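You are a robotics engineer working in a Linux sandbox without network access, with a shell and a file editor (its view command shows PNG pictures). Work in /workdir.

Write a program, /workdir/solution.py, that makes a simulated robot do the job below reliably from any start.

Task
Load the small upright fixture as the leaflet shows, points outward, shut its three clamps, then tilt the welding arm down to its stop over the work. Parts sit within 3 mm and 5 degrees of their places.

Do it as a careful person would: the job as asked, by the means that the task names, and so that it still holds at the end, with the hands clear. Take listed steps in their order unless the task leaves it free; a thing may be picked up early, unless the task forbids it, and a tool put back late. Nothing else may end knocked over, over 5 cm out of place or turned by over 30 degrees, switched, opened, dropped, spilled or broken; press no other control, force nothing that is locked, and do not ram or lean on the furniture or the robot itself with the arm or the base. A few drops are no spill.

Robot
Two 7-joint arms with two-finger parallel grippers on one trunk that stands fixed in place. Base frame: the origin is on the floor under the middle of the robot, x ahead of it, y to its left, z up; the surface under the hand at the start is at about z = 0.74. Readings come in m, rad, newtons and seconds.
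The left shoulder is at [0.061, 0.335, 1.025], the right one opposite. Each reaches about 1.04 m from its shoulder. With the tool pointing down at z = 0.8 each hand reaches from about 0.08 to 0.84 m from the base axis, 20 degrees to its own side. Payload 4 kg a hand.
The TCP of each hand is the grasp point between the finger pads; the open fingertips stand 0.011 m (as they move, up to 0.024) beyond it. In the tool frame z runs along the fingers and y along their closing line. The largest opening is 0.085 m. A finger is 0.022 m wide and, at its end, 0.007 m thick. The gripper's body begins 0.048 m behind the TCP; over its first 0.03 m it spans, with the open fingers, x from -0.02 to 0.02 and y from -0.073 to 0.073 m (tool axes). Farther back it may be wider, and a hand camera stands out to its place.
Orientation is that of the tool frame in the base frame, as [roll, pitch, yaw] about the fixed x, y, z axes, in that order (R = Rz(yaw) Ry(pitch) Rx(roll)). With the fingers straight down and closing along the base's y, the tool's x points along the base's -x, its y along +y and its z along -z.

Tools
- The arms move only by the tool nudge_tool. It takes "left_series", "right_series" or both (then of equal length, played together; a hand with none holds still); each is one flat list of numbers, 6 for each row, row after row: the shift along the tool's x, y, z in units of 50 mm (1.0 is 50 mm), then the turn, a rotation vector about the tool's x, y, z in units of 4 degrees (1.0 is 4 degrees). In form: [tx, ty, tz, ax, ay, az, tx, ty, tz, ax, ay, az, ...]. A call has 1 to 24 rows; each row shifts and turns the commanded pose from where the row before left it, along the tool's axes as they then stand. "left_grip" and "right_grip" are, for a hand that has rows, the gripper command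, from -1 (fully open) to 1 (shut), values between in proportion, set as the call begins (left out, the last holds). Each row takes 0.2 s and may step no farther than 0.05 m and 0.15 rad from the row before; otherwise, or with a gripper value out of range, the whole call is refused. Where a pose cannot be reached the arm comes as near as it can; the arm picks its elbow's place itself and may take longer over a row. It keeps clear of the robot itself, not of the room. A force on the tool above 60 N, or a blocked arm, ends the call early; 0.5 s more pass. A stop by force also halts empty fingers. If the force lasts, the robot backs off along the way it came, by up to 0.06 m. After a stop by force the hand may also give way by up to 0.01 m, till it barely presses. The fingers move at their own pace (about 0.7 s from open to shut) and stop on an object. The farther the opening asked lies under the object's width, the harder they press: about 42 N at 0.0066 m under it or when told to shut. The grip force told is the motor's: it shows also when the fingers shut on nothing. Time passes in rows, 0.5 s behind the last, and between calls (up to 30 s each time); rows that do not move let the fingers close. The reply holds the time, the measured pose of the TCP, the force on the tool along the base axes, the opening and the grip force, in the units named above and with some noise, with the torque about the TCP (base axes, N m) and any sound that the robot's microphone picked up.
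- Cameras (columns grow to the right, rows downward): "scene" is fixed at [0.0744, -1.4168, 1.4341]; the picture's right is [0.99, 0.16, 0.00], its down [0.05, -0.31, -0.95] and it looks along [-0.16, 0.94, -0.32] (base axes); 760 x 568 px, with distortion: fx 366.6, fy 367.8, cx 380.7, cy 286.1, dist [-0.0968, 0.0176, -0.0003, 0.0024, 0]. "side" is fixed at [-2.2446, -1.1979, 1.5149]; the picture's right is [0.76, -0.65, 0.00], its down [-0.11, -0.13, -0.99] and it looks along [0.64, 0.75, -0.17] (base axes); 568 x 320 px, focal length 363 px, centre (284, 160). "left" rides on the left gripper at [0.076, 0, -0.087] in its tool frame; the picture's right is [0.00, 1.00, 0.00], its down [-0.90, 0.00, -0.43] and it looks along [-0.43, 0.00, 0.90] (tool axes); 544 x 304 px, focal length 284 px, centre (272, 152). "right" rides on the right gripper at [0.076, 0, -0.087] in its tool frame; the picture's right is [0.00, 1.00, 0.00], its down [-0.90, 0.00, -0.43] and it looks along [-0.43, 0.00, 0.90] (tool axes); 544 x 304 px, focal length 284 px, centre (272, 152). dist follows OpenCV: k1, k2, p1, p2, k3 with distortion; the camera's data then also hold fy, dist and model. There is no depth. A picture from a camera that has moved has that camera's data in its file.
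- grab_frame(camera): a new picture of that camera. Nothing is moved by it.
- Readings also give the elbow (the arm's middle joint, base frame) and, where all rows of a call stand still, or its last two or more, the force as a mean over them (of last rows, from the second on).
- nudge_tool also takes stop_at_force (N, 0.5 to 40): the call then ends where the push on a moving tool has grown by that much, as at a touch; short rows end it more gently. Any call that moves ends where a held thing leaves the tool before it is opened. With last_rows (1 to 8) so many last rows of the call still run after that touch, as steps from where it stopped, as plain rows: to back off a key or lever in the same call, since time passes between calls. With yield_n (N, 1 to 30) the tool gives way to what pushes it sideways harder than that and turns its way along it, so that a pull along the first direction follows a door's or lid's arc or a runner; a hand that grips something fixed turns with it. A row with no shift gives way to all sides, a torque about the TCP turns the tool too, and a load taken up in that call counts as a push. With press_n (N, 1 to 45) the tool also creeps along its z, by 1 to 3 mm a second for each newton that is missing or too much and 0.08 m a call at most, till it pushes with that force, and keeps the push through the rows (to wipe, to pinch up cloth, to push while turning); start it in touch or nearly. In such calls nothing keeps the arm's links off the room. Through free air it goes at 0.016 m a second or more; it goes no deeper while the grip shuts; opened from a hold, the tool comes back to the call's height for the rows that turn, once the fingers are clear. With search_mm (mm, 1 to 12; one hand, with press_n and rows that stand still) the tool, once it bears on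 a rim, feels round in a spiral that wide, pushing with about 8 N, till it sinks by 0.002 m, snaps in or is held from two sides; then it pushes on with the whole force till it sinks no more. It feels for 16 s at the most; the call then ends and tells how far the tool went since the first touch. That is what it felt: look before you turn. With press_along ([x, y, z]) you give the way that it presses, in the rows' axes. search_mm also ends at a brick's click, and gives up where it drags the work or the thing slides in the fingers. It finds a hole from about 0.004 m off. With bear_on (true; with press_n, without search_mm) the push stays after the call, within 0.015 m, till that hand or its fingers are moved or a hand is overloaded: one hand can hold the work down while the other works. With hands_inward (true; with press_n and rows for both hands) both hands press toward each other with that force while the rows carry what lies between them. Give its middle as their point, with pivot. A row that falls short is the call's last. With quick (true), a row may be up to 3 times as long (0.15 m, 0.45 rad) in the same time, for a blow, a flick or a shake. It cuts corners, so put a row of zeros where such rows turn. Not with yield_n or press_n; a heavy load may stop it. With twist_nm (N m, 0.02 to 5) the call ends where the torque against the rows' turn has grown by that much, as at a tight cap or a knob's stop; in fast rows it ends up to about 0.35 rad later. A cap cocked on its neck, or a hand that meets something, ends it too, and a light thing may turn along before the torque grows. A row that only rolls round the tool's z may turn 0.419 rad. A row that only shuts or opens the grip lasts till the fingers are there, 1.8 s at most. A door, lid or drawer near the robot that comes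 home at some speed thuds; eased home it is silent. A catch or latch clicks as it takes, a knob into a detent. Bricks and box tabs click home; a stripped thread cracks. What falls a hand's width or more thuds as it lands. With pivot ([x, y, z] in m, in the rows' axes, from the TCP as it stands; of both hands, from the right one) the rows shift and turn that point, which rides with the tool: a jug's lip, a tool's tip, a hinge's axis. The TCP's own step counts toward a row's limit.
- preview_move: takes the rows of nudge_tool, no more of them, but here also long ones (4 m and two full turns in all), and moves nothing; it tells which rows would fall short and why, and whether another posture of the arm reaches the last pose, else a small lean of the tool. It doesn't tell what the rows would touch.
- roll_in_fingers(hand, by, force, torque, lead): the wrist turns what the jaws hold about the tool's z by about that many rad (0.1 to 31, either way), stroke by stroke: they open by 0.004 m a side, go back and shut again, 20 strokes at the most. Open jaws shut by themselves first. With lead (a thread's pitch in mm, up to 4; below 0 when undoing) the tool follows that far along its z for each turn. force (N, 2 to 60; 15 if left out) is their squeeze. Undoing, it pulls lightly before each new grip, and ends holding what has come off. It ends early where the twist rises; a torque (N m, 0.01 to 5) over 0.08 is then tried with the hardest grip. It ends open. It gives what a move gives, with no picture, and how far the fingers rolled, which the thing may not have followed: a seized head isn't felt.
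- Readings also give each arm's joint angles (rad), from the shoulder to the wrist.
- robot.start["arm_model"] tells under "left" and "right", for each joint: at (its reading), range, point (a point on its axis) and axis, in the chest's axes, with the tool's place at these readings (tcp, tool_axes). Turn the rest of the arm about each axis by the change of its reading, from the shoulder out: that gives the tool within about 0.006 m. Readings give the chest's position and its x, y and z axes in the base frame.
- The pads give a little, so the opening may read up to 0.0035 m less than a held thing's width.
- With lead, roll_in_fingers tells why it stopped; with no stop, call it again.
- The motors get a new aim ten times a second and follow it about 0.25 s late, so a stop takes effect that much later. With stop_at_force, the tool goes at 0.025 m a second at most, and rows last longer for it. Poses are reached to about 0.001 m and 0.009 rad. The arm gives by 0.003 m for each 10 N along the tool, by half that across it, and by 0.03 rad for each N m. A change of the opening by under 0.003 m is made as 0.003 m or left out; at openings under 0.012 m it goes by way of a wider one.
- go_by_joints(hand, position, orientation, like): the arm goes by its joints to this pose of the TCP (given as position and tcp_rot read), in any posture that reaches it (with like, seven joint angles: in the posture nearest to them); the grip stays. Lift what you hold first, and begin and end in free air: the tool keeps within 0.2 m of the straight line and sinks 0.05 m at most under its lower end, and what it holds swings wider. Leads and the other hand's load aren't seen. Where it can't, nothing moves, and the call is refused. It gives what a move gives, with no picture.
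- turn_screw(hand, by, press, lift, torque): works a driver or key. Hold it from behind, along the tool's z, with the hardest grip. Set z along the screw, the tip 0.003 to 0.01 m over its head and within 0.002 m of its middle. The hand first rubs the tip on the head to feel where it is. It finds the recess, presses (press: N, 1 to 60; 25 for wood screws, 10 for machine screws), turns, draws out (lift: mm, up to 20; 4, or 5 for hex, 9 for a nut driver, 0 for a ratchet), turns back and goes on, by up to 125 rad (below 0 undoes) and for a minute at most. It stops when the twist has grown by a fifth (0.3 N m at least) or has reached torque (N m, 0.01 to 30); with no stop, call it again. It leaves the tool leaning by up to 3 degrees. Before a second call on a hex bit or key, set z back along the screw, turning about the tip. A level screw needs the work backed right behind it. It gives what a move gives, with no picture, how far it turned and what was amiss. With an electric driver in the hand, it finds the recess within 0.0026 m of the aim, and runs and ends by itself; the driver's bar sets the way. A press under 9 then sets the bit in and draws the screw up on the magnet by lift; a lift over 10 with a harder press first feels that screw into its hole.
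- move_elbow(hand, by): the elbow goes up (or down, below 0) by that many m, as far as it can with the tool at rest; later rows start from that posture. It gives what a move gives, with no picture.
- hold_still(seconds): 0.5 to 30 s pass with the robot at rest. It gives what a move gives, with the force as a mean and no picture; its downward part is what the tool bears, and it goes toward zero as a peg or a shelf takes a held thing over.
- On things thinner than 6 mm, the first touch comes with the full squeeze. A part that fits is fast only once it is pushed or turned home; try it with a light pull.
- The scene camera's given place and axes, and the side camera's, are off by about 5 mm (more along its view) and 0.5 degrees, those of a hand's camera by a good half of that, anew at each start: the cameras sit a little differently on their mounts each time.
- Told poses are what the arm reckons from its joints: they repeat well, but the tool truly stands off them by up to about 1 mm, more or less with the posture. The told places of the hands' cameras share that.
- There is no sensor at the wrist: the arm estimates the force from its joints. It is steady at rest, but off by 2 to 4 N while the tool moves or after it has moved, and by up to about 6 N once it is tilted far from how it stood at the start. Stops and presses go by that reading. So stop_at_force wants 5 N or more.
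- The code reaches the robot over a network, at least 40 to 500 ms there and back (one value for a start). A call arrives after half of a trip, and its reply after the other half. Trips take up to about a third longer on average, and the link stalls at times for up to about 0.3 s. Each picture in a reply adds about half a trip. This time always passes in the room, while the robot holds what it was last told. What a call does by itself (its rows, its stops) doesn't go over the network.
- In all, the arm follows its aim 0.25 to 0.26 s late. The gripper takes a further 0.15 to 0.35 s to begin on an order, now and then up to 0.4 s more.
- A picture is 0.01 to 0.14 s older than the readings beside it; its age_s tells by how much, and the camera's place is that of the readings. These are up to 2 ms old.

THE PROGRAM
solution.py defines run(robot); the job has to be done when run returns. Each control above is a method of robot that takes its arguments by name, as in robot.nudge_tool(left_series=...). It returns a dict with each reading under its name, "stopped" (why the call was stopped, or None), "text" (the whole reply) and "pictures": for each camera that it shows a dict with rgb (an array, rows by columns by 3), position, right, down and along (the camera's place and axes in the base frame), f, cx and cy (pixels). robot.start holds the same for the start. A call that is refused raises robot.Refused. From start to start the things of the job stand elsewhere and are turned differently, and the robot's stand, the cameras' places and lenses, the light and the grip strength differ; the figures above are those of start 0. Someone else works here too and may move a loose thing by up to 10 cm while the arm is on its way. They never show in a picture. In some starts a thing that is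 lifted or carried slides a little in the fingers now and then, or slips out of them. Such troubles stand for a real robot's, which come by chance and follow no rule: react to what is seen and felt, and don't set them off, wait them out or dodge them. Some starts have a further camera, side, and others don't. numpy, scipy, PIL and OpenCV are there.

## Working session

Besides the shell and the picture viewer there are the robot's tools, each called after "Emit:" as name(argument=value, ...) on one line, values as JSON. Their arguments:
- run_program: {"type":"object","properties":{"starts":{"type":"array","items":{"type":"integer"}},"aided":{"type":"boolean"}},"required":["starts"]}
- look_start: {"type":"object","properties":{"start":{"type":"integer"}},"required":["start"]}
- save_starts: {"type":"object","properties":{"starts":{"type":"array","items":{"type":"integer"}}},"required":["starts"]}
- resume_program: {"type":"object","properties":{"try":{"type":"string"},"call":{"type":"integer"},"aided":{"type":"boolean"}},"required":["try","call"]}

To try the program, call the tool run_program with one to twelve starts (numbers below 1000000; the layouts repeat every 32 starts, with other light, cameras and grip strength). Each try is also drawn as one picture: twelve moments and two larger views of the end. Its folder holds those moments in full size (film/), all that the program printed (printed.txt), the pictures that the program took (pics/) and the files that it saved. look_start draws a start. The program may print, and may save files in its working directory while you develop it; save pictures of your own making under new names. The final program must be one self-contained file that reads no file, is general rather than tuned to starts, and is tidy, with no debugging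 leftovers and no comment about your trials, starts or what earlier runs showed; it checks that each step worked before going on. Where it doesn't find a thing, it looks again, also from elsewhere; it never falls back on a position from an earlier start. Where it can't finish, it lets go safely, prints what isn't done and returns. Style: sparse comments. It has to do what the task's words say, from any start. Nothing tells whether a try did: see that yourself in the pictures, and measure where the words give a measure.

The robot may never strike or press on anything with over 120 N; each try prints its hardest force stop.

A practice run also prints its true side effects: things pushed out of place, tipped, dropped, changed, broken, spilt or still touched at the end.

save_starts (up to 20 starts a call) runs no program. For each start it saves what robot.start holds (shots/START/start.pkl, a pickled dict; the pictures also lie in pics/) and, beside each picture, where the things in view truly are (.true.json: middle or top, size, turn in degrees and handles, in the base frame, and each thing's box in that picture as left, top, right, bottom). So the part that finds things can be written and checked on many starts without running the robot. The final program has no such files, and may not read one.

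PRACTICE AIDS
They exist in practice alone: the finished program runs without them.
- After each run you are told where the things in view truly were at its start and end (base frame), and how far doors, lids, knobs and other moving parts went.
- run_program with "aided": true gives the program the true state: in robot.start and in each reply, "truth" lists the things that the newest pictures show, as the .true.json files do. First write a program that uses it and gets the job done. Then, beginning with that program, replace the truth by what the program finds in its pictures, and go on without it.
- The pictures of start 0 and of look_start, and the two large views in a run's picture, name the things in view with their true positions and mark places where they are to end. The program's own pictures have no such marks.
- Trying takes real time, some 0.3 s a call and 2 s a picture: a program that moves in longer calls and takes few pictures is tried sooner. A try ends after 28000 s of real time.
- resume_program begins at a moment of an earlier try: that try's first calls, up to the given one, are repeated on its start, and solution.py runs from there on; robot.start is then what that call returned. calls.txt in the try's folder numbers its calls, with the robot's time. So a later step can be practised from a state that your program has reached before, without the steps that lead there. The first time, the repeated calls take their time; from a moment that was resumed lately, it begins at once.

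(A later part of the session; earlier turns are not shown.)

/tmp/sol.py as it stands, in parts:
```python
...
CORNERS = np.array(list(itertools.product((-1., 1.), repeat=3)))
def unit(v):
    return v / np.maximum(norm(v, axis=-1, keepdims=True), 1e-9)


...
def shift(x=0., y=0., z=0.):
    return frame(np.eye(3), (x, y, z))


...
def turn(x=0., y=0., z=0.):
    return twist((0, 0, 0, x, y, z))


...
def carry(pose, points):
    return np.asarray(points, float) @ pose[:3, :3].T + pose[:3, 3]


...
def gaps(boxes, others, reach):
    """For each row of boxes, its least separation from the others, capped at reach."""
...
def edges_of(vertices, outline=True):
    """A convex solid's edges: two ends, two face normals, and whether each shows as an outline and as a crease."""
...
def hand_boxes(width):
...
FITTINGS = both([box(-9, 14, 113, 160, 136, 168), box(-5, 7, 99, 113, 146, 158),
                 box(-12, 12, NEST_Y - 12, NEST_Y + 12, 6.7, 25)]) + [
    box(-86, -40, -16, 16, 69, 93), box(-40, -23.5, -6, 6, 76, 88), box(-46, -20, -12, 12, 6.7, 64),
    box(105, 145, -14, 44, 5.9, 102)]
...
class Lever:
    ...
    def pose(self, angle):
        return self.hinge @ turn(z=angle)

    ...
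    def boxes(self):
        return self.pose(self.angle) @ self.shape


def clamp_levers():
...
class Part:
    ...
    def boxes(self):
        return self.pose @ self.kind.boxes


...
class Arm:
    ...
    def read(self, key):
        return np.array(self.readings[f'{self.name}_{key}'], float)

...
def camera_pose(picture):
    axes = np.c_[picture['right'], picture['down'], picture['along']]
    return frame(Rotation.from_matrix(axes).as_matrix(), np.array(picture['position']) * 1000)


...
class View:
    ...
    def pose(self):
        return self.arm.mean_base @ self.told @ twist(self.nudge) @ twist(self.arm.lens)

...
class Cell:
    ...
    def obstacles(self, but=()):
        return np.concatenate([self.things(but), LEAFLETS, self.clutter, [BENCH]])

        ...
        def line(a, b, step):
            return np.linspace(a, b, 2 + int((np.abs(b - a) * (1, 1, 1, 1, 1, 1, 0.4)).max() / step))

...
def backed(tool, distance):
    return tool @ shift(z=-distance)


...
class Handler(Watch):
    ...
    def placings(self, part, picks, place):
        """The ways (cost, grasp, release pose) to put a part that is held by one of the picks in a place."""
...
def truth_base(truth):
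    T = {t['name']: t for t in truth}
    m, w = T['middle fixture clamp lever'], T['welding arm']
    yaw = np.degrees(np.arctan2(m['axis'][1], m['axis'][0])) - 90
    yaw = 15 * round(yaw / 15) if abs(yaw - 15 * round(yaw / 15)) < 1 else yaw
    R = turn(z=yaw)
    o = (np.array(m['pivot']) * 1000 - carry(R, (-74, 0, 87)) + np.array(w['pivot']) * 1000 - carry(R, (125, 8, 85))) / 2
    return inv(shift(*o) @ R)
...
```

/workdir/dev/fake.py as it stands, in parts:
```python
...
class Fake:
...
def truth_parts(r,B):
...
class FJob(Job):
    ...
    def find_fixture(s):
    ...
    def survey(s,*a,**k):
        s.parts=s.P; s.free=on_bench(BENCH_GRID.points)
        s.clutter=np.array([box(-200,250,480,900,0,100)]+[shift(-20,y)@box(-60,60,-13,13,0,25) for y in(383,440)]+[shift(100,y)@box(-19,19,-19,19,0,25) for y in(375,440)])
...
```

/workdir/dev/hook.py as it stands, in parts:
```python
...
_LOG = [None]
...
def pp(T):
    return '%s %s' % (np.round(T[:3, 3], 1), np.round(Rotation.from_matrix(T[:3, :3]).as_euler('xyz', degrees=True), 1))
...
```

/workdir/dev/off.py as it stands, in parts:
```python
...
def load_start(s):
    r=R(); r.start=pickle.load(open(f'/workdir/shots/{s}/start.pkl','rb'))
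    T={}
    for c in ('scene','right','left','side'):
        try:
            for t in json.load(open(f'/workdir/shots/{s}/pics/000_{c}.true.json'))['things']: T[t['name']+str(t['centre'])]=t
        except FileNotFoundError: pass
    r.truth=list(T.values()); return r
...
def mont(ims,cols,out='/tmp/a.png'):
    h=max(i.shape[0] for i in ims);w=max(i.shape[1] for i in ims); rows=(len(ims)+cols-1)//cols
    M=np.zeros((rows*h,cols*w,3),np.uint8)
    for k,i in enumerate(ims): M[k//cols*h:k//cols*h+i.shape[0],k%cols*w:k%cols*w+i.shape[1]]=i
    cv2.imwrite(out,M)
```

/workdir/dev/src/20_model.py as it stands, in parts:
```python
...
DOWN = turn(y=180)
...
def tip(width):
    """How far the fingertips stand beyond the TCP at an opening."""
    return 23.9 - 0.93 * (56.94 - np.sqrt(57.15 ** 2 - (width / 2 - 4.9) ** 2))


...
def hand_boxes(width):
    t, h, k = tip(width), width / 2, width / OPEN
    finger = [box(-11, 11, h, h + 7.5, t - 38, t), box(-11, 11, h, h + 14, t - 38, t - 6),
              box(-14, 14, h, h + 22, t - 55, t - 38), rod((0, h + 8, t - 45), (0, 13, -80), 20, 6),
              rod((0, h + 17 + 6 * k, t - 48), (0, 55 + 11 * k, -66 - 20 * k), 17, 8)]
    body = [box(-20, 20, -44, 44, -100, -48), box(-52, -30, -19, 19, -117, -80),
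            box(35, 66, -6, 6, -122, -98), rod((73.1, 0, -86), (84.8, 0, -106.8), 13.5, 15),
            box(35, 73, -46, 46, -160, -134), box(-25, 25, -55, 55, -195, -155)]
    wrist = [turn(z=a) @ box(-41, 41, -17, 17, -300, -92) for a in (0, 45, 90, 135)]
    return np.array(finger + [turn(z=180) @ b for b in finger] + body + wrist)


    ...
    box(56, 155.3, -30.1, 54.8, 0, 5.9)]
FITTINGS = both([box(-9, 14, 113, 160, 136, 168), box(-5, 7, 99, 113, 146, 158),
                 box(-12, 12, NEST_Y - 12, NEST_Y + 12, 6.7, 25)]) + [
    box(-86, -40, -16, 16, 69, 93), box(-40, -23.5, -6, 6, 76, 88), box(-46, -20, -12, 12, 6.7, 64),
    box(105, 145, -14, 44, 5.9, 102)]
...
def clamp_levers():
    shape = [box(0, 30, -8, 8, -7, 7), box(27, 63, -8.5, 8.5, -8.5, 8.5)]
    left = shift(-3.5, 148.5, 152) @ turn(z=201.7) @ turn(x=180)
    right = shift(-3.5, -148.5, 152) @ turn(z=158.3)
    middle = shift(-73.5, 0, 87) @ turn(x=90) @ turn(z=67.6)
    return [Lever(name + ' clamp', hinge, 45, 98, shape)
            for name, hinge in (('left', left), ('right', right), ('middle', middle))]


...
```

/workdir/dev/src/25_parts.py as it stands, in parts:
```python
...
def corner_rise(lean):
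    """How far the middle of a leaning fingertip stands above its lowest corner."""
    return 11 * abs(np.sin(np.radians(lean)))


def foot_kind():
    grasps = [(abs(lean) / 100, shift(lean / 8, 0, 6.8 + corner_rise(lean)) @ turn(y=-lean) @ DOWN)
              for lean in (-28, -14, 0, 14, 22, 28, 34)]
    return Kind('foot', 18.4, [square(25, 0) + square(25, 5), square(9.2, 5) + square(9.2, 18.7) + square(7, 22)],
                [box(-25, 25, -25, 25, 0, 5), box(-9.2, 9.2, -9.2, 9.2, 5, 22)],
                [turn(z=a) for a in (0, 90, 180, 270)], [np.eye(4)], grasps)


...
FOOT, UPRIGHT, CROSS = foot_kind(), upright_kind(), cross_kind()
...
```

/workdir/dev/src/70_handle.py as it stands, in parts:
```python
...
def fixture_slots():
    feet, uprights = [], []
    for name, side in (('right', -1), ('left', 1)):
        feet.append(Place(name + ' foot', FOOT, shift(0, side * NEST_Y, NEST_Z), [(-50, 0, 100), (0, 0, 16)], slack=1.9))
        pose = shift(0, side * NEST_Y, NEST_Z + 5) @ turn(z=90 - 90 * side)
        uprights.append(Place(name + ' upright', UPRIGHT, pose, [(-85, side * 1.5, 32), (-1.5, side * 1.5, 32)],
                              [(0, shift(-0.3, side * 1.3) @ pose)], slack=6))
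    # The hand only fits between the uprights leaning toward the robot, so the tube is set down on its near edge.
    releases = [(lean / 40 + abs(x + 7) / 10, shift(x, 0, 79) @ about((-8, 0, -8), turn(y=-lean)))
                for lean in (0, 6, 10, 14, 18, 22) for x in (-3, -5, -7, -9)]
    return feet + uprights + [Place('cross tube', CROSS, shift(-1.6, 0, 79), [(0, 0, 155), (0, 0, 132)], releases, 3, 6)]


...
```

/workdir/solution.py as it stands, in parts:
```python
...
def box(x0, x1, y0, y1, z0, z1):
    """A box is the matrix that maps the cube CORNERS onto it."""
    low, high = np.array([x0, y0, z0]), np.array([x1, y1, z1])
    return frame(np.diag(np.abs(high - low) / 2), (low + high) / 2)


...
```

```bash
cd /workdir && cat dev/build.py dev/hook.py dev/truthutil.py dev/off.py dev/mont.py dev/lay.py; ls runs start0 start0/pics shots/0; python dev/fake.py 0 -v
```

```text
import sys,glob,re
# build.py [final] [extra files...]
args=sys.argv[1:]; final='final' in args; extra=[a for a in args if a.endswith('.py') and not a.startswith('out=')]
out=[a[4:] for a in args if a.startswith('out=')]; out=out[0] if out else '/workdir/solution.py'
parts=[]
for f in sorted(glob.glob('/workdir/dev/src/*.py')):
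    t=open(f).read().strip('\n')
    if t.startswith('    '): parts[-1]+='\n\n'+t
    else: parts.append(t)
if not final: parts.insert(1,open('/workdir/dev/hook.py').read().strip('\n'))
if not final: extra.insert(0,'/workdir/dev/truthutil.py')
parts+=[open(f).read().strip('\n') for f in extra]
s='\n\n\n'.join(parts)+'\n'
if final: s=''.join(l for l in s.splitlines(True) if not l.rstrip().endswith('# DEV'))
open(out,'w').write(s); print(out,len(s.splitlines()),'lines')
import pickle as _pickle, time as _time
np.set_printoptions(precision=2, suppress=True, linewidth=200, legacy='1.25')
_LOG = [None]
_SHOTS = []
_T0 = _time.process_time()
_N = [0]
def log(*a):
    if _LOG[0] is None:
        _LOG[0] = open('log.txt', 'w')
    print(*a, file=_LOG[0], flush=True)
def pp(T):
    return '%s %s' % (np.round(T[:3, 3], 1), np.round(Rotation.from_matrix(T[:3, :3]).as_euler('xyz', degrees=True), 1))
def log_call(arm, control, arguments, reply):
    _N[0] += 1
    extra = [l for l in reply['text'].split('\n') if l.strip() and not l.startswith(('left_', 'right_', 'time', 'chest', 'left joints', 'right joints', 'truth'))]
    a = {k: (len(v) // 6 if k.endswith('series') else v) for k, v in arguments.items() if k not in ('position', 'orientation', 'like')}
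    if control == 'grab_frame':
        log('   #%d grab %s' % (_N[0], arm.name)); return
    log('   #%d t=%.0f cpu=%.0f %s %s -> %s w=%.1f F=%s' % (_N[0], reply.get('time', 0), _time.process_time() - _T0, control[:5], a, pp(arm.tool @ inv(DOWN)), arm.width, arm.force), reply['stopped'] or '', str(extra)[:300] if extra else '')
def keep_shot(cell, view):
    arm = view.arm
    _SHOTS.append(dict(hand=arm.name, pic=arm.readings['pictures'][arm.name], truth=arm.readings.get('truth'), tag=getattr(cell, 'tag', ''), call=_N[0],
        last={k: v for k, v in arm.readings.items() if k not in ('pictures', 'truth', 'arm_model')}, base=arm.mean_base, lens=arm.lens, wood=arm.wood,
        load=None if arm.load is None else cell.parts.index(arm.load), hold=arm.hold, parts=[(p.kind.name, p.pose, p.slot is not None) for p in cell.parts],
        levers=[l.angle for l in (*cell.clamps, cell.welder)]))
    log('   shot', len(_SHOTS) - 1, getattr(cell, 'tag', ''))
def save_shots(robot):
    _pickle.dump((robot.start, _SHOTS), open('shots.pkl', 'wb'))
def log_truth(cell, part):
    truth = cell.arms[0].readings.get('truth')
    if not truth: return ''
    e = truth_err(part, truth, truth_base(cell.robot.start['truth']))
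    return 'ERR %s' % (None if e is None else np.round(e, 1))
def truth_base(truth):
    T = {t['name']: t for t in truth}
    m, w = T['middle fixture clamp lever'], T['welding arm']
    yaw = np.degrees(np.arctan2(m['axis'][1], m['axis'][0])) - 90
    yaw = 15 * round(yaw / 15) if abs(yaw - 15 * round(yaw / 15)) < 1 else yaw
    R = turn(z=yaw)
    o = (np.array(m['pivot']) * 1000 - carry(R, (-74, 0, 87)) + np.array(w['pivot']) * 1000 - carry(R, (125, 8, 85))) / 2
    return inv(shift(*o) @ R)
def lever_now(cell):
    return {t['name'][:6]: t['now'] for t in cell.arms[0].readings.get('truth', []) if 'now' in t and 'plunger' not in t['name']}
KINDS = {'spigot foot': FOOT, 'pointed upright': UPRIGHT, 'short cross tube': CROSS}
def truth_err(part, truth, B):
    c = [(norm(carry(B, np.array(t['centre']) * 1000) - part.middle), t) for t in truth if KINDS.get(t['name']) is part.kind]
    if not c: return None
    t = min(c, key=lambda i: i[0])[1]
    d = part.middle - carry(B, np.array(t['centre']) * 1000)
    P = inv(B) @ part.pose
    if part.kind is UPRIGHT and t['tilt'] > 45: a = (np.degrees(np.arctan2(P[1, 2], P[0, 2])) - t['yaw'] - 90 + 180) % 360 - 180
    elif part.kind is CROSS: a = (np.degrees(np.arctan2(P[1, 1], P[0, 1])) - t['yaw'] + 90) % 180 - 90
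    else: a = (np.degrees(np.arctan2(P[1, 0], P[0, 0])) - t['yaw'] + 45) % 90 - 45
    return np.r_[d, a]
import sys,subprocess,pickle,json,time,glob
subprocess.run([sys.executable,'/workdir/dev/build.py','out=/tmp/sol.py'],stdout=subprocess.DEVNULL)
sys.path.insert(0,'/tmp')
from sol import *
import sol
sol._LOG[0]=sys.stdout
class R:
    class Refused(Exception): pass
def load_start(s):
    r=R(); r.start=pickle.load(open(f'/workdir/shots/{s}/start.pkl','rb'))
    T={}
    for c in ('scene','right','left','side'):
        try:
            for t in json.load(open(f'/workdir/shots/{s}/pics/000_{c}.true.json'))['things']: T[t['name']+str(t['centre'])]=t
        except FileNotFoundError: pass
    r.truth=list(T.values()); return r
def draw(view,items,sc=2,g=0.7,rgb=None):
    im=cv2.resize((255*(rgb[...,::-1]/255.)**g).astype(np.uint8),None,fx=sc,fy=sc,interpolation=cv2.INTER_CUBIC)
    for edges,pose,bl,col,*oh in items:
        P,_=view.edge_samples(edges,pose,bl,*oh)
        for u,v in (view.project(carry(inv(view.pose)@pose,P))+.5)*sc-.5: cv2.circle(im,(int(round(u)),int(round(v))),1,col,-1)
    return im[::-1,::-1].copy()
def mont(ims,cols,out='/tmp/a.png'):
    h=max(i.shape[0] for i in ims);w=max(i.shape[1] for i in ims); rows=(len(ims)+cols-1)//cols
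    M=np.zeros((rows*h,cols*w,3),np.uint8)
    for k,i in enumerate(ims): M[k//cols*h:k//cols*h+i.shape[0],k%cols*w:k%cols*w+i.shape[1]]=i
    cv2.imwrite(out,M)
import sys,cv2,numpy as np
# mont.py out scale cols rot files...
out,sc,cols,rot=sys.argv[1],float(sys.argv[2]),int(sys.argv[3]),int(sys.argv[4])
ims=[]
for f in sys.argv[5:]:
    im=cv2.imread(f)
    if rot: im=im[::-1,::-1].copy()
    im=cv2.resize(im,None,fx=sc,fy=sc,interpolation=cv2.INTER_CUBIC if sc>1 else cv2.INTER_AREA)
    cv2.putText(im,f.split('/')[-1][:-4] if 'shots' not in f else f.split('/')[-3],(4,14),0,0.5,(0,255,0),1)
    ims.append(im)
h=max(i.shape[0] for i in ims);w=max(i.shape[1] for i in ims)
rows=(len(ims)+cols-1)//cols
M=np.zeros((rows*h,cols*w,3),np.uint8)
for k,i in enumerate(ims): M[k//cols*h:k//cols*h+i.shape[0],k%cols*w:k%cols*w+i.shape[1]]=i
cv2.imwrite(out,M)
import json,pickle,glob,sys,numpy as np
for s in sorted(int(x.split('/')[-1]) for x in glob.glob('shots/*')):
    st=pickle.load(open(f'shots/{s}/start.pkl','rb'))
    T=json.load(open(f'shots/{s}/pics/000_right.true.json'))['things']
    print('==',s,list(st['pictures']),st['left_position'],st['right_position'],st['chest position'],st['chest axes'][0], 'f',st['pictures']['left']['f'],st['pictures']['right']['f'])
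    for t in sorted(T,key=lambda t:t['name']):
        if 'plunger' in t['name'] or ('lever' in t['name'] and 'middle' not in t['name']): continue
        print('   ',t['name'],t['centre'],t.get('yaw',''),t.get('tilt',''),t.get('axis',''),t.get('pivot',''),t.get('size',''))
runs:
003_start0
004_start0
005_start0
006_start0
007_start0
008_start0

shots/0:
pics
start.pkl

start0:
pics

start0/pics:
000_left.json
000_left.png
000_right.json
000_right.png
000_scene.json
000_scene.png
000_side.json
000_side.png

0 parts 5 t=41 calls=13 swings=10 pics=4 cpu=2  Setback('no way to bring the right foot in') trial work fill plan
```

View /workdir/start0/pics/000_right.png

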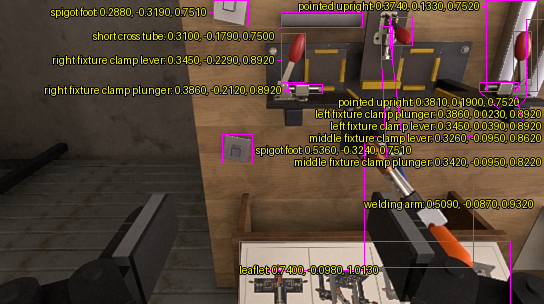

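```bash
cd /workdir && cat > dev/t4.py <<'E'
import sys; sys.path.insert(0,'/workdir/dev')
from fake import *
st=int(sys.argv[1])
r=load_start(st); f=Fake(r.start); j=FJob(f); f.job=j; j.B=truth_base(r.truth); j.P=truth_parts(r,j.B)
sol._LOG[0]=open('/dev/null','w')
j.find_fixture(); j.survey()
for slot in j.slots:
  for p in j.parts:
    if p.kind is slot.kind:
        picks=j.picks(p,p.pose)
        pl=j.placings(p,picks,slot)
        print(slot.name,pp(p.pose),len(picks),len(pl),sorted(round(c,1) for c,_,_ in pl)[:8])
slot=j.slots[0]; p=[p for p in j.parts if p.kind is FOOT][0]
obst=j.obstacles([p])[:-1]
for c,g in FOOT.grasps:
    t=slot.pose@g
    for a in (0,90,180,270):
        t=slot.pose@turn(z=a)@g
        G=np.array([gaps((t@b)[None,None],obst,20)[0] for b in hand_boxes(18)])
        print(round(c,2),a,G.min().round(1),G.argmin(),[round(gaps((o@t@hand_boxes(18))[None],obst,20)[0],1) for o in slot.way], round(gaps((t@hand_boxes(32))[None],obst,20)[0],1))
E
python dev/t4.py 0; ls runs/005_start0/pics | head -50
```

```text
right foot [ -97. -224.    0.] [   0.    0. -101.] 22 0 []
right foot [ 151. -229.    0.] [  0.   0. 168.] 19 0 []
left foot [ -97. -224.    0.] [   0.    0. -101.] 22 0 []
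left foot [ 151. -229.    0.] [  0.   0. 168.] 19 0 []
right upright [-103.4  224.8   12.5] [-2. 90.  0.] 16 0 []
right upright [-96.4 288.2  12.5] [ 2. 90.  0.] 28 0 []
left upright [-103.4  224.8   12.5] [-2. 90.  0.] 16 0 []
left upright [-96.4 288.2  12.5] [ 2. 90.  0.] 28 0 []
cross tube [-75. -84.  10.] [0. 0. 0.] 3 0 []
0.28 0 -26.7 15 [7.9, -24.2] -26.7
0.28 90 -3.2 19 [20.0, -7.6] -3.2
0.28 180 -5.3 13 [17.4, -5.1] -5.3
0.28 270 -37.0 19 [8.2, -34.5] -37.0
0.14 0 -24.1 16 [17.5, -23.4] -24.1
0.14 90 -23.9 19 [20.0, -21.7] -23.9
0.14 180 -10.2 12 [15.8, -7.9] -10.2
0.14 270 -30.4 10 [14.4, -30.4] -30.4
0.0 0 -25.9 16 [14.1, -20.2] -25.9
0.0 90 -30.4 10 [16.6, -30.4] -30.4
0.0 180 -25.9 16 [14.1, -20.2] -25.9
0.0 270 -30.4 10 [16.6, -30.4] -30.4
0.14 0 -13.5 11 [15.8, -12.7] -13.5
0.14 90 -30.4 10 [14.4, -30.4] -30.4
0.14 180 -24.1 16 [16.8, -23.4] -24.1
0.14 270 -23.9 19 [20.0, -21.7] -23.9
0.22 0 -3.0 11 [16.8, -3.7] -3.0
0.22 90 -31.9 19 [10.4, -30.4] -31.9
0.22 180 -29.6 18 [7.1, -28.0] -29.6
0.22 270 -12.5 19 [20.0, -12.2] -12.5
0.28 0 -1.9 10 [17.4, -5.1] -1.9
0.28 90 -37.0 19 [8.2, -34.5] -37.0
0.28 180 -26.7 15 [2.0, -24.2] -26.7
0.28 270 -14.8 14 [20.0, -10.0] -14.8
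0.34 0 -1.9 10 [18.0, -5.2] -1.9
0.34 90 -37.7 17 [6.4, -36.4] -37.7
0.34 180 -14.2 15 [1.1, -18.9] -16.3
0.34 270 -26.5 14 [20.0, -26.5] -26.5
000_left.json
000_left.png
000_right.json
000_right.png
000_scene.json
000_scene.png
000_side.json
000_side.png
008_right.json
008_right.png
010_right.json
010_right.png
013_right.json
013_right.png
015_right.json
015_right.png
017_right.json
017_right.png
020_right.json
020_right.png
022_right.json
022_right.png
025_right.json
025_right.png
027_right.json
027_right.png
029_right.json
029_right.png
031_right.json
031_right.png
034_right.json
034_right.png
036_right.json
036_right.png
038_right.json
038_right.png
041_right.json
041_right.png
043_right.json
043_right.png
045_right.json
045_right.png
048_right.json
048_right.png
050_right.json
050_right.png
052_right.json
052_right.png
055_right.json
055_right.png<sys>:0: UserWarning: Gimbal lock detected. Setting third angle to zero since it is not possible to uniquely determine all angles.
```

```bash
cd /workdir && cat >> dev/t4.py <<'E'
print()
for c,g in FOOT.grasps[4:]:
  for d in (0,16):
    t=shift(z=d)@slot.pose@g
    print(round(c,2),d,pp(t@inv(DOWN)))
    for i,b in enumerate(hand_boxes(18)):
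        for k,o in enumerate(obst):
            v=gaps((t@b)[None,None],o[None],20)[0]
            if v<3: print('   hand',i,'obst',k,round(v,1),o[:3,3].round(),np.abs(o[:3,:3]).sum(1).round())
E
python dev/t4.py 0 2>&1| tail -60; python dev/mont.py /tmp/a.png 1.3 2 1 runs/005_start0/pics/0{13,20,27,36,43,52}_right.png
```

```text
0.14 270 -30.4 10 [14.4, -30.4] -30.4
0.0 0 -25.9 16 [14.1, -20.2] -25.9
0.0 90 -30.4 10 [16.6, -30.4] -30.4
0.0 180 -25.9 16 [14.1, -20.2] -25.9
0.0 270 -30.4 10 [16.6, -30.4] -30.4
0.14 0 -13.5 11 [15.8, -12.7] -13.5
0.14 90 -30.4 10 [14.4, -30.4] -30.4
0.14 180 -24.1 16 [16.8, -23.4] -24.1
0.14 270 -23.9 19 [20.0, -21.7] -23.9
0.22 0 -3.0 11 [16.8, -3.7] -3.0
0.22 90 -31.9 19 [10.4, -30.4] -31.9
0.22 180 -29.6 18 [7.1, -28.0] -29.6
0.22 270 -12.5 19 [20.0, -12.2] -12.5
0.28 0 -1.9 10 [17.4, -5.1] -1.9
0.28 90 -37.0 19 [8.2, -34.5] -37.0
0.28 180 -26.7 15 [2.0, -24.2] -26.7
0.28 270 -14.8 14 [20.0, -10.0] -14.8
0.34 0 -1.9 10 [18.0, -5.2] -1.9
0.34 90 -37.7 17 [6.4, -36.4] -37.7
0.34 180 -14.2 15 [1.1, -18.9] -16.3
0.34 270 -26.5 14 [20.0, -26.5] -26.5

0.22 0 [ -6.2 -75.2  62.9] [  0. -22.   0.]
   hand 10 obst 33 -1.9 [ -45. -132.  152.] [20. 15.  8.]
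   hand 11 obst 9 -3.0 [ 14. -60. 152.] [ 5.  3. 27.]
   hand 11 obst 15 1.6 [  16. -113.  151.] [ 3. 55. 27.]
   hand 18 obst 33 1.1 [ -45. -132.  152.] [20. 15.  8.]
   hand 19 obst 33 1.1 [ -45. -132.  152.] [20. 15.  8.]
0.22 16 [ -6.2 -75.2  78.9] [  0. -22.   0.]
   hand 4 obst 35 2.7 [-56.   0. 129.] [15.  9. 20.]
   hand 9 obst 23 1.8 [   2. -136.  152.] [12. 24. 16.]
   hand 9 obst 32 -3.3 [ -17. -143.  152.] [17. 13.  7.]
   hand 9 obst 33 -3.7 [ -45. -132.  152.] [20. 15.  8.]
   hand 10 obst 23 -1.2 [   2. -136.  152.] [12. 24. 16.]
   hand 10 obst 33 -1.9 [ -45. -132.  152.] [20. 15.  8.]
   hand 11 obst 9 -3.0 [ 14. -60. 152.] [ 5.  3. 27.]
   hand 11 obst 15 1.6 [  16. -113.  151.] [ 3. 55. 27.]
   hand 18 obst 33 1.5 [ -45. -132.  152.] [20. 15.  8.]
   hand 19 obst 33 1.5 [ -45. -132.  152.] [20. 15.  8.]
0.28 0 [ -7.7 -75.2  62.9] [  0. -28.   0.]
   hand 4 obst 35 2.7 [-56.   0. 129.] [15.  9. 20.]
   hand 10 obst 33 -1.9 [ -45. -132.  152.] [20. 15.  8.]
   hand 18 obst 33 1.1 [ -45. -132.  152.] [20. 15.  8.]
0.28 16 [ -7.7 -75.2  78.9] [  0. -28.   0.]
   hand 4 obst 35 2.7 [-56.   0. 129.] [15.  9. 20.]
   hand 9 obst 32 -4.0 [ -17. -143.  152.] [17. 13.  7.]
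   hand 9 obst 33 -5.1 [ -45. -132.  152.] [20. 15.  8.]
   hand 10 obst 33 -1.9 [ -45. -132.  152.] [20. 15.  8.]
   hand 18 obst 33 1.1 [ -45. -132.  152.] [20. 15.  8.]
0.34 0 [ -9.1 -75.2  62.6] [  0. -34.   0.]
   hand 4 obst 35 2.7 [-56.   0. 129.] [15.  9. 20.]
   hand 10 obst 33 -1.9 [ -45. -132.  152.] [20. 15.  8.]
   hand 17 obst 33 2.5 [ -45. -132.  152.] [20. 15.  8.]
   hand 18 obst 33 1.1 [ -45. -132.  152.] [20. 15.  8.]
0.34 16 [ -9.1 -75.2  78.6] [  0. -34.   0.]
   hand 4 obst 35 2.7 [-56.   0. 129.] [15.  9. 20.]
   hand 9 obst 32 1.7 [ -17. -143.  152.] [17. 13.  7.]
   hand 9 obst 33 -5.2 [ -45. -132.  152.] [20. 15.  8.]
   hand 10 obst 33 -1.9 [ -45. -132.  152.] [20. 15.  8.]
   hand 18 obst 33 1.1 [ -45. -132.  152.] [20. 15.  8.]
```

View /tmp/a.png

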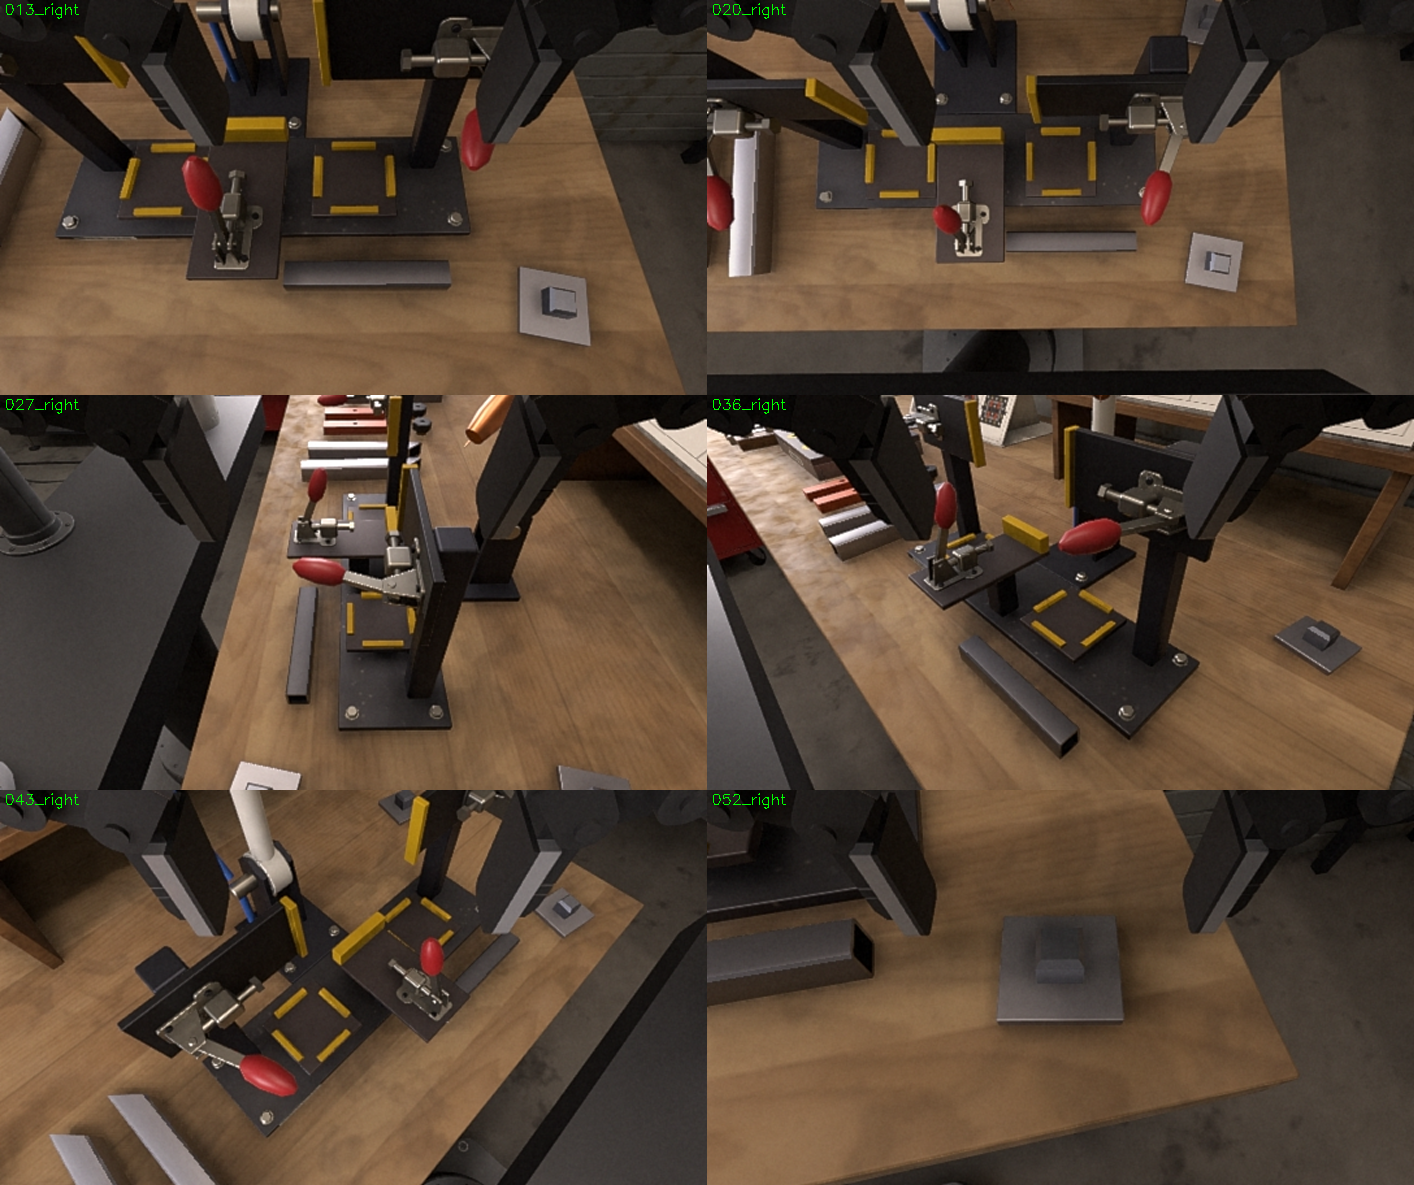

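```bash
cd /workdir && cat > dev/t5.py <<'E'
import sys; sys.path.insert(0,'/workdir/dev')
from off import *
r=load_start(0); B=truth_base(r.truth)
import json
ims=[]
for n,c,sz in (('013',(-60,0,110),60),('027',(-60,0,110),45),('036',(-60,0,110),55),('043',(-60,0,110),50),('020',(-30,-135,152),60),('036',(-30,-135,152),70)):
    d=json.load(open(f'runs/005_start0/pics/{n}_right.json')); im=cv2.imread(f'runs/005_start0/pics/{n}_right.png')
    C=B@camera_pose(d)
    def pr(P):
        p=carry(inv(C),P); return p[...,:2]/p[...,2:]*d['f']+(d['cx']-.5,d['cy']-.5)
    u,v=pr(np.array(c,float)); sc=250/sz
    M=np.array([[-sc,0,250+u*sc],[0,-sc,250+v*sc]])
    z=cv2.warpAffine((255*(im/255.)**.65).astype(np.uint8),M,(500,500),flags=cv2.INTER_CUBIC)
    for b in np.concatenate([l.boxes() for l in clamp_levers()]+[np.array(FITTINGS)]):
        for e in edges_of(carry(b,CORNERS)):
            a=pr(e[:2])@M[:,:2].T+M[:,2]
            cv2.line(z,tuple(a[0].round().astype(int)),tuple(a[1].round().astype(int)),(0,255,0),1)
    ims.append(z)
mont(ims,3)
E
python dev/t5.py
```

```text
(no output)
```

View /tmp/a.png

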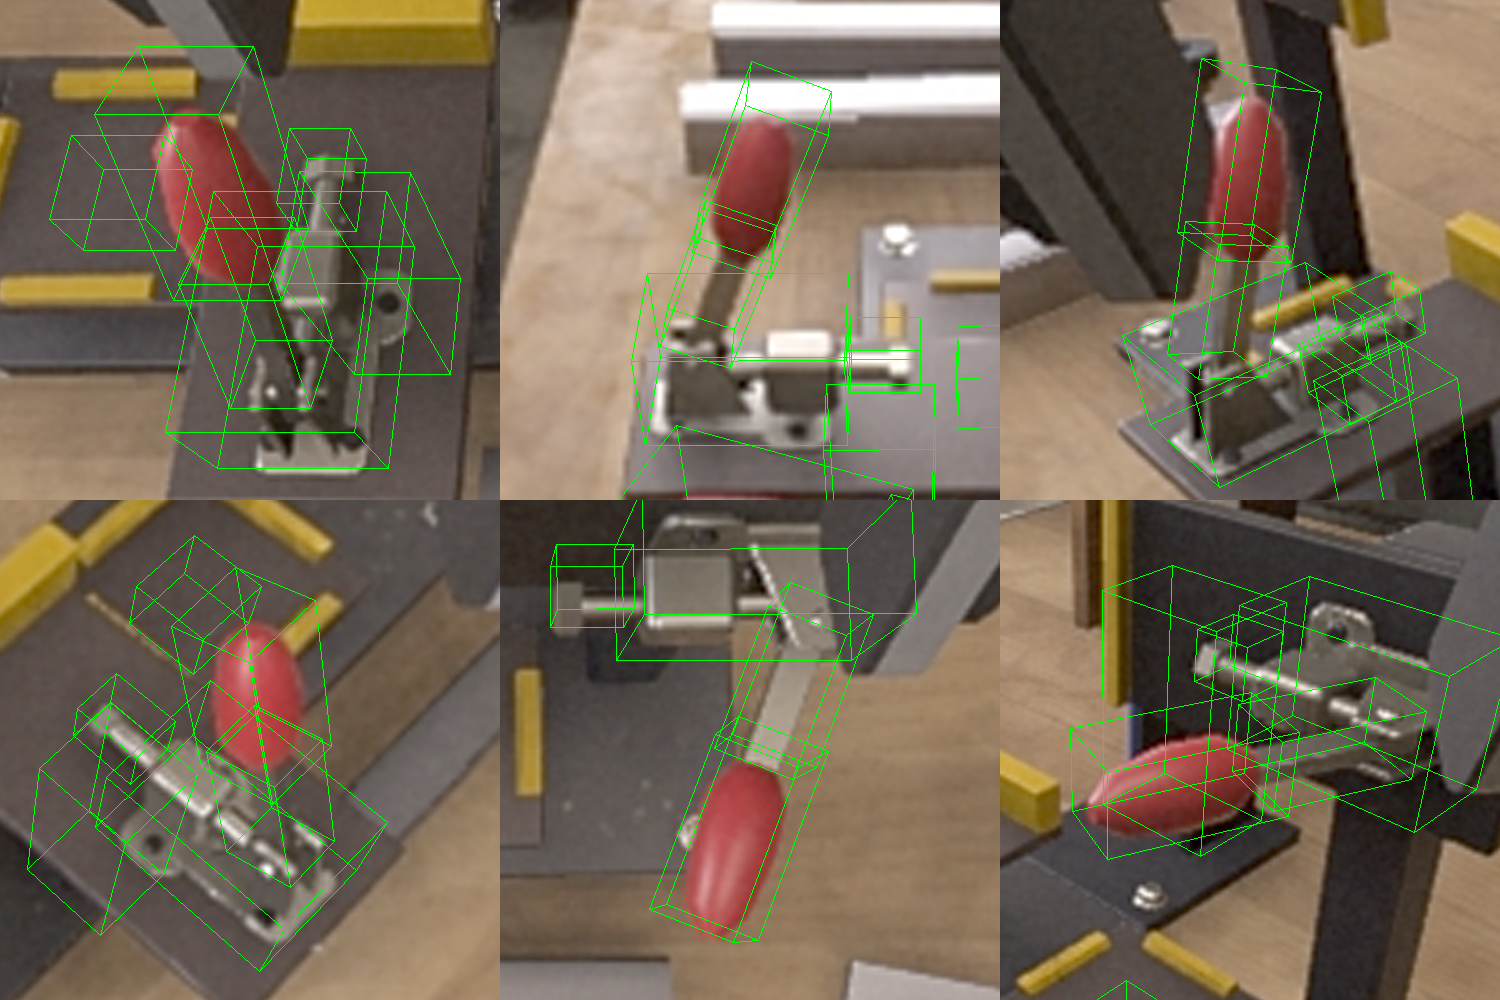

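```bash
cd /workdir && python - <<'E'
import re
def sub(f,a,b):
    s=open(f).read(); assert a in s,(f,a); open(f,'w').write(s.replace(a,b))
sub('dev/src/20_model.py',"shape = [box(0, 30, -8, 8, -7, 7), box(27, 63, -8.5, 8.5, -8.5, 8.5)]","shape = [box(0, 30, -4.5, 4.5, -3.5, 3.5), box(29, 61, -5, 5, -5, 5), box(35, 55, -7, 7, -7, 7)]")
sub('dev/src/20_model.py',"box(-9, 14, 113, 160, 136, 168), box(-5, 7, 99, 113, 146, 158),","box(-8, 14, 114, 158, 143, 161), box(10, 14, 114, 130, 136, 168), box(-4, 6, 99, 114, 147, 157),")
sub('dev/src/20_model.py',"box(-86, -40, -16, 16, 69, 93), box(-40, -23.5, -6, 6, 76, 88),","box(-84, -41, -9, 9, 69, 92), box(-56, -41, -16, 16, 69, 73), box(-41, -23.5, -5, 5, 77, 87),")
sub('dev/src/20_model.py',"-66 - 20 * k), 17, 8)]","-66 - 20 * k), 14, 8)]")
sub('dev/src/25_parts.py',"for lean in (-28, -14, 0, 14, 22, 28, 34)]","for lean in (-52, -44, -36, -28, 0, 28, 36, 44, 52)]")
E
cat > dev/t4.py <<'E'
import sys; sys.path.insert(0,'/workdir/dev')
from fake import *
st=int(sys.argv[1])
r=load_start(st); f=Fake(r.start); j=FJob(f); f.job=j; j.B=truth_base(r.truth); j.P=truth_parts(r,j.B)
sol._LOG[0]=open('/dev/null','w')
j.find_fixture(); j.survey()
slot=j.slots[0]; p=[p for p in j.parts if p.kind is FOOT][0]
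obst=j.obstacles([p])[:-1]
for flip in (0,180):
 for lean in (28,36,44,52,60):
    g=shift(lean / 8, 0, 6.8 + corner_rise(lean)) @ turn(y=-lean) @ DOWN@turn(z=flip)@shift(z=-tip(18.4))
    t=slot.pose@g
    def G(T,w=18):
        a=np.array([gaps((T@b)[None,None],obst,20)[0] for b in hand_boxes(w)]); return '%5.1f(%2d)'%(a.min(),a.argmin())
    print(flip,lean,'up',*[G(shift(z=z)@t) for z in (0,5,10,16)],' front',*[G(shift(-x,-y,10+x*.15)@t) for x,y in ((15,0),(30,0),(45,0),(15,-0+3),(30,3))],' back',*[G(backed(t,d),w) for w in (26,) for d in (0,12,26,40)])
E
python dev/t4.py 0 2>&1| tail -60
```

```text
0 28 up   2.1(10)   2.1(10)   2.1(10)  -1.7( 9)  front  -2.6( 9)  -2.0( 9)   7.0(10)  -2.6( 9)  -2.7( 9)  back   2.1(10)  -1.3( 9) -13.2( 9) -16.1( 9)
0 36 up   2.1(10)   2.1(10)   2.1(10)  -1.8( 9)  front   2.1(10)   6.4(10)  16.2( 4)  -0.9(10)   5.4(10)  back   2.1(10)   2.1(10)  -6.2( 9)  -6.7( 9)
0 44 up   5.1( 4)   2.5(10)   2.1(10)   2.1(10)  front   4.2( 4)  11.3( 4)  16.7( 2)   7.2( 4)  13.7( 4)  back   2.8( 4)   2.8( 4)   5.7( 4)   5.8(10)
0 52 up   2.2( 4)   3.3( 4)   4.2( 4)   4.2( 4)  front   5.9( 4)  14.0( 4)  15.9( 4)   8.4( 4)  16.3( 4)  back   0.8( 4)   2.9( 4)   9.1( 4)  13.5( 2)
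0 60 up  -2.1( 4)   1.9( 4)   2.2( 4)   3.6( 4)  front   5.5( 4)   9.4( 4)  11.2( 4)   8.0( 4)  10.3(10)  back  -3.6( 4)   0.9( 4)   6.1( 4)  11.3( 4)
180 28 up  -5.3(13)  -0.7(13)   2.1(10)  -1.7( 4)  front  -2.6( 4)  -2.0( 4)   7.0(10)  -2.6( 4)  -2.7( 4)  back  -5.3(13)  -1.3( 4) -13.2( 4) -16.1( 4)
180 36 up  -2.1(13)   2.1(10)   2.1(10)  -1.8( 4)  front   2.1(10)   6.4(10)  16.2( 9)  -0.9(10)   5.4(10)  back  -2.1(13)   2.1(10)  -6.2( 4)  -6.7( 4)
180 44 up   5.1( 9)   2.5(10)   2.1(10)   2.1(10)  front   4.2( 9)  11.3( 9)  16.7( 7)   7.2( 9)  13.7( 9)  back   2.8( 9)   2.8( 9)   5.7( 9)   5.8(10)
180 52 up   2.2( 9)   3.3( 9)   4.2( 9)   4.2( 9)  front   5.9( 9)  14.0( 9)  15.9( 9)   8.4( 9)  16.3( 9)  back   0.8( 9)   2.9( 9)   9.1( 9)  13.5( 7)
180 60 up  -2.1( 9)   1.9( 9)   2.2( 9)   3.6( 9)  front   5.5( 9)   9.4( 9)  11.2( 9)   8.0( 9)  10.3(10)  back  -3.6( 9)   0.9( 9)   6.1( 9)  11.3( 9)
```

```bash
cd /workdir && cat > dev/sub.py <<'E'
def sub(f,a,b,n=1):
    f='/workdir/dev/src/'+f if '/' not in f else f
    s=open(f).read(); assert s.count(a)>=1,(f,a); assert n==0 or s.count(a)==n,(f,a,s.count(a)); open(f,'w').write(s.replace(a,b))
E
python - <<'E'
import sys; sys.path.insert(0,'dev')
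from sub import sub
sub('25_parts.py',"for lean in (-52, -44, -36, -28, 0, 28, 36, 44, 52)]","for lean in (-50, -45, -40, -20, 0, 20, 40, 45, 50)]")
sub('70_handle.py',"[(-50, 0, 100), (0, 0, 16)], slack=1.9))","[(-60, side * 3, 22), (0, 0, 9)],\n                          slack=1.9, spread=8))")
E
python - <<'E'
import sys; sys.path.insert(0,'/workdir/dev')
from off import *
for s in range(22):
    r=load_start(s); B=truth_base(r.truth); print(s,pp(inv(B)))
E
timeout 550 python dev/fake.py 2>&1 | grep -v Gimbal
```

```text
0 [385. -95. 740.] [0. 0. 0.]
1 [385. -95. 740.] [0. 0. 0.]
2 [ 535. -395.  740.] [0. 0. 0.]
3 [435. -45. 740.] [0. 0. 0.]
4 [385. -45. 740.] [0. 0. 0.]
5 [485. -95. 740.] [0. 0. 0.]
6 [485.   5. 740.] [0. 0. 0.]
7 [385. -45. 740.] [0. 0. 0.]
8 [523.1 -92.3 740. ] [  0.   0. -45.]
9 [585. -45. 740.] [0. 0. 0.]
10 [535. -45. 740.] [0. 0. 0.]
11 [385. -45. 740.] [0. 0. 0.]
12 [435.   5. 740.] [0. 0. 0.]
13 [435. -45. 740.] [0. 0. 0.]
14 [485. -45. 740.] [0. 0. 0.]
15 [ 435. -145.  740.] [0. 0. 0.]
16 [485. -45. 740.] [0. 0. 0.]
17 [535. -45. 740.] [0. 0. 0.]
18 [ 585. -345.  740.] [0. 0. 0.]
19 [535. -95. 740.] [0. 0. 0.]
20 [585. -45. 740.] [0. 0. 0.]
21 [485. -95. 740.] [0. 0. 0.]
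0 parts 5 t=146 calls=65 swings=19 pics=18 cpu=6 l_6.91 l>3.38 r>7.57 NoWay('no way to the next pose') trial work fill put travel arrive
1 parts 5 t=208 calls=88 swings=38 pics=18 cpu=7 r_9.36 l>6.14 r>7.78 NoWay('no way to the next pose') trial work fill put travel arrive
2 parts 5 t=29 calls=11 swings=4 pics=4 cpu=2  Setback('no way to bring the right foot in') trial work fill plan
3 parts 5 t=175 calls=68 swings=33 pics=16 cpu=5 l>3.41 r>6.35 Setback('no way to bring the right upright in') trial work fill plan
4 parts 5 t=108 calls=39 swings=17 pics=10 cpu=3 l>6.77 Setback('no way to bring the left foot in') trial work fill plan
5 parts 5 t=550 calls=234 swings=60 pics=52 cpu=14 l>3.32 r>6.28 l_6.41 l>2.36 l_4.76 r>2.45 r>4.17 
6 parts 5 t=609 calls=266 swings=69 pics=57 cpu=17 l>3.63 r_8.14 r>5.26 l_8.15 l>1.71 l_4.99 l>2.55 r>3.35 
7 parts 5 t=235 calls=88 swings=37 pics=18 cpu=8 l>4.94 l_7.71 r>4.53 NoWay('no way to the next pose') trial work fill put travel arrive
8 parts 5 t=183 calls=78 swings=20 pics=21 cpu=6 r_5.7 l>3.63 l>3.29 Setback('no way to bring the right upright in') trial work fill plan
9 parts 5 t=166 calls=67 swings=34 pics=16 cpu=2 l>3.07 r>4.69 Setback('no way to bring the right upright in') trial work fill plan
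10 parts 5 t=682 calls=299 swings=76 pics=62 cpu=190 l>3.09 r_7.05 r>3.05 l_6.79 l>2.09 l_5.04 l>2.46 l_5.34 l>3.08 
11 parts 5 t=135 calls=46 swings=21 pics=10 cpu=5 r_7.31 l>3.78 NoWay('no way to the next pose') trial work fill pick travel arrive
12 parts 5 t=578 calls=242 swings=62 pics=52 cpu=14 r>4.68 l>4.95 l_6.59 l>1.79 l_5.09 l>2.61 l>2.81 
13 parts 5 t=575 calls=244 swings=66 pics=52 cpu=17 l>7.94 r>6.35 l_7.05 l>2.21 l_6.33 l>1.66 l>3.17 
14 parts 5 t=100 calls=38 swings=20 pics=10 cpu=1 l>3.23 Setback('no way to bring the left foot in') trial work fill plan
15 parts 5 t=516 calls=224 swings=46 pics=52 cpu=11 l>3.62 l>4.94 l_5.33 l>2.61 l_6.73 l>1.57 l>3.62 
16 parts 5 t=565 calls=242 swings=66 pics=52 cpu=15 l>3.41 r>5.26 l_7.36 l>2.64 l_6.2 l>2.11 l>3.98 
17 parts 5 t=565 calls=246 swings=65 pics=52 cpu=14 l>3.26 r>5.91 l_6.71 l>1.58 l_6.85 l>1.76 l>3.17 
```

```bash
cd /workdir && cat > dev/t4.py <<'E'
import sys; sys.path.insert(0,'/workdir/dev')
from fake import *
st=int(sys.argv[1])
r=load_start(st); f=Fake(r.start); j=FJob(f); f.job=j; j.B=truth_base(r.truth); j.P=truth_parts(r,j.B)
sol._LOG[0]=open('/dev/null','w')
j.find_fixture(); j.survey()
p=[p for p in j.parts if p.kind is FOOT][0]
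obst=j.obstacles([p])[:-1]
for slot in j.slots[:2]:
 print(slot.name)
 for yaw in (90,180,270):
  for flip in (0,180):
   for lean in (20,30,40,50,60,70):
    g=turn(z=yaw)@shift(lean / 8, 0, 6.8 + corner_rise(lean)) @ turn(y=-lean) @ DOWN@turn(z=flip)@shift(z=-tip(18.4))
    t=slot.pose@g
    def G(T,w=18):
        a=np.array([[gaps((T@b)[None,None],o[None],20)[0] for o in obst] for b in hand_boxes(w)]); return '%5.1f(%2d,%2d)'%(a.min(),*np.unravel_index(a.argmin(),a.shape))
    if gaps((t@hand_boxes(18))[None],obst,20)[0]<-6: continue
    d=-unit(t[:2,2])
    print(yaw,flip,lean,'up',*[G(shift(z=z)@t) for z in (0,9)],' front',*[G(shift(*(d*x),9+x*.2)@t) for x in (15,30,60)],' back',*[G(backed(t,d),w) for w in (26,) for d in (0,12,26,40)])
for k,o in enumerate(obst[:50]): print(k,o[:3,3].round(),np.abs(o[:3,:3]).sum(1).round(),end='; ')
E
python dev/t4.py 0 2>&1| tail -60
```

```text
right foot
180 0 50 up  -2.4( 4,16)  -2.4( 4,16)  front   7.3( 4,16)   6.1( 9,32)   0.3(19,58)  back  -3.8( 4,16)   1.6( 4,16)   7.9( 4,16)  10.6(11,45)
270 180 30 up  -1.4(13,15)  -2.0( 8, 9)  front  -4.4( 4,41) -16.7( 4,41) -24.6(17, 8)  back  -1.4(13,15)   1.6(10,40)  -1.0( 4,40)  -1.6( 4,40)
left foot
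90 180 30 up  -5.7(15,45)  -2.7(15,45)  front  -7.7(15,45) -16.7( 9,41) -24.6(19, 9)  back  -5.7(15,45)  -4.6(15,45)  -2.0(15,45)  -1.6( 9,40)
0 [29. 75. 32.] [ 3. 18.  2.]; 1 [  0. 104.  32.] [18.  3.  2.]; 2 [-29.  75.  32.] [ 3. 18.  2.]; 3 [-0. 46. 32.] [18.  3.  2.]; 4 [ 29. -75.  32.] [ 3. 18.  2.]; 5 [   0. -104.   32.] [18.  3.  2.]; 6 [-29. -75.  32.] [ 3. 18.  2.]; 7 [ -0. -46.  32.] [18.  3.  2.]; 8 [ 14.  60. 152.] [ 5.  3. 27.]; 9 [ 14. -60. 152.] [ 5.  3. 27.]; 10 [13.  0. 77.] [ 5. 28.  8.]; 11 [ 0. 75. 27.] [32. 32.  2.]; 12 [ 16. 113. 151.] [ 3. 55. 27.]; 13 [ 30. 135.  92.] [10. 10. 86.]; 14 [  0. -75.  27.] [32. 32.  2.]; 15 [  16. -113.  151.] [ 3. 55. 27.]; 16 [  30. -135.   92.] [10. 10. 86.]; 17 [8. 0. 3.] [ 47. 170.   3.]; 18 [-35.   0.  66.] [54. 28.  2.]; 19 [106.  12.   3.] [50. 42.  3.]; 20 [  3. 136. 152.] [11. 22.  9.]; 21 [ 12. 122. 152.] [ 2.  8. 16.]; 22 [  1. 106. 152.] [5. 8. 5.]; 23 [ 0. 75. 16.] [12. 12.  9.]; 24 [   3. -136.  152.] [11. 22.  9.]; 25 [  12. -122.  152.] [ 2.  8. 16.]; 26 [   1. -106.  152.] [5. 8. 5.]; 27 [  0. -75.  16.] [12. 12.  9.]; 28 [-62.   0.  80.] [22.  9. 12.]; 29 [-48.   0.  71.] [ 8. 16.  2.]; 30 [-32.   0.  82.] [9. 5. 5.]; 31 [-33.   0.  35.] [13. 12. 29.]; 32 [125.  15.  54.] [20. 29. 48.]; 33 [-17. 143. 152.] [16. 10.  4.]; 34 [-45. 132. 152.] [17. 11.  5.]; 35 [-45. 132. 152.] [12. 10.  7.]; 36 [ -17. -143.  152.] [16. 10.  3.]; 37 [ -45. -132.  152.] [17. 11.  5.]; 38 [ -45. -132.  152.] [12. 10.  7.]; 39 [-68.   0. 101.] [10.  4. 16.]; 40 [-56.   0. 129.] [11.  5. 17.]; 41 [-56.   0. 129.] [10.  7. 12.]; 42 [125.   8. 165.] [ 9.  9. 80.]; 43 [125.   8. 253.] [17. 17. 17.]; 44 [125.   8. 292.] [11. 11. 24.]; 45 [ 82. -26. 215.] [39. 38. 40.]; 46 [153.  27. 261.] [26. 25. 25.]; 47 [161.  41. 181.] [23.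 13. 93.]; 48 [-23. 228.  12.] [80. 15. 13.]; 49 [ 63. 234.  13.] [ 7.  9. 12.]; 
```

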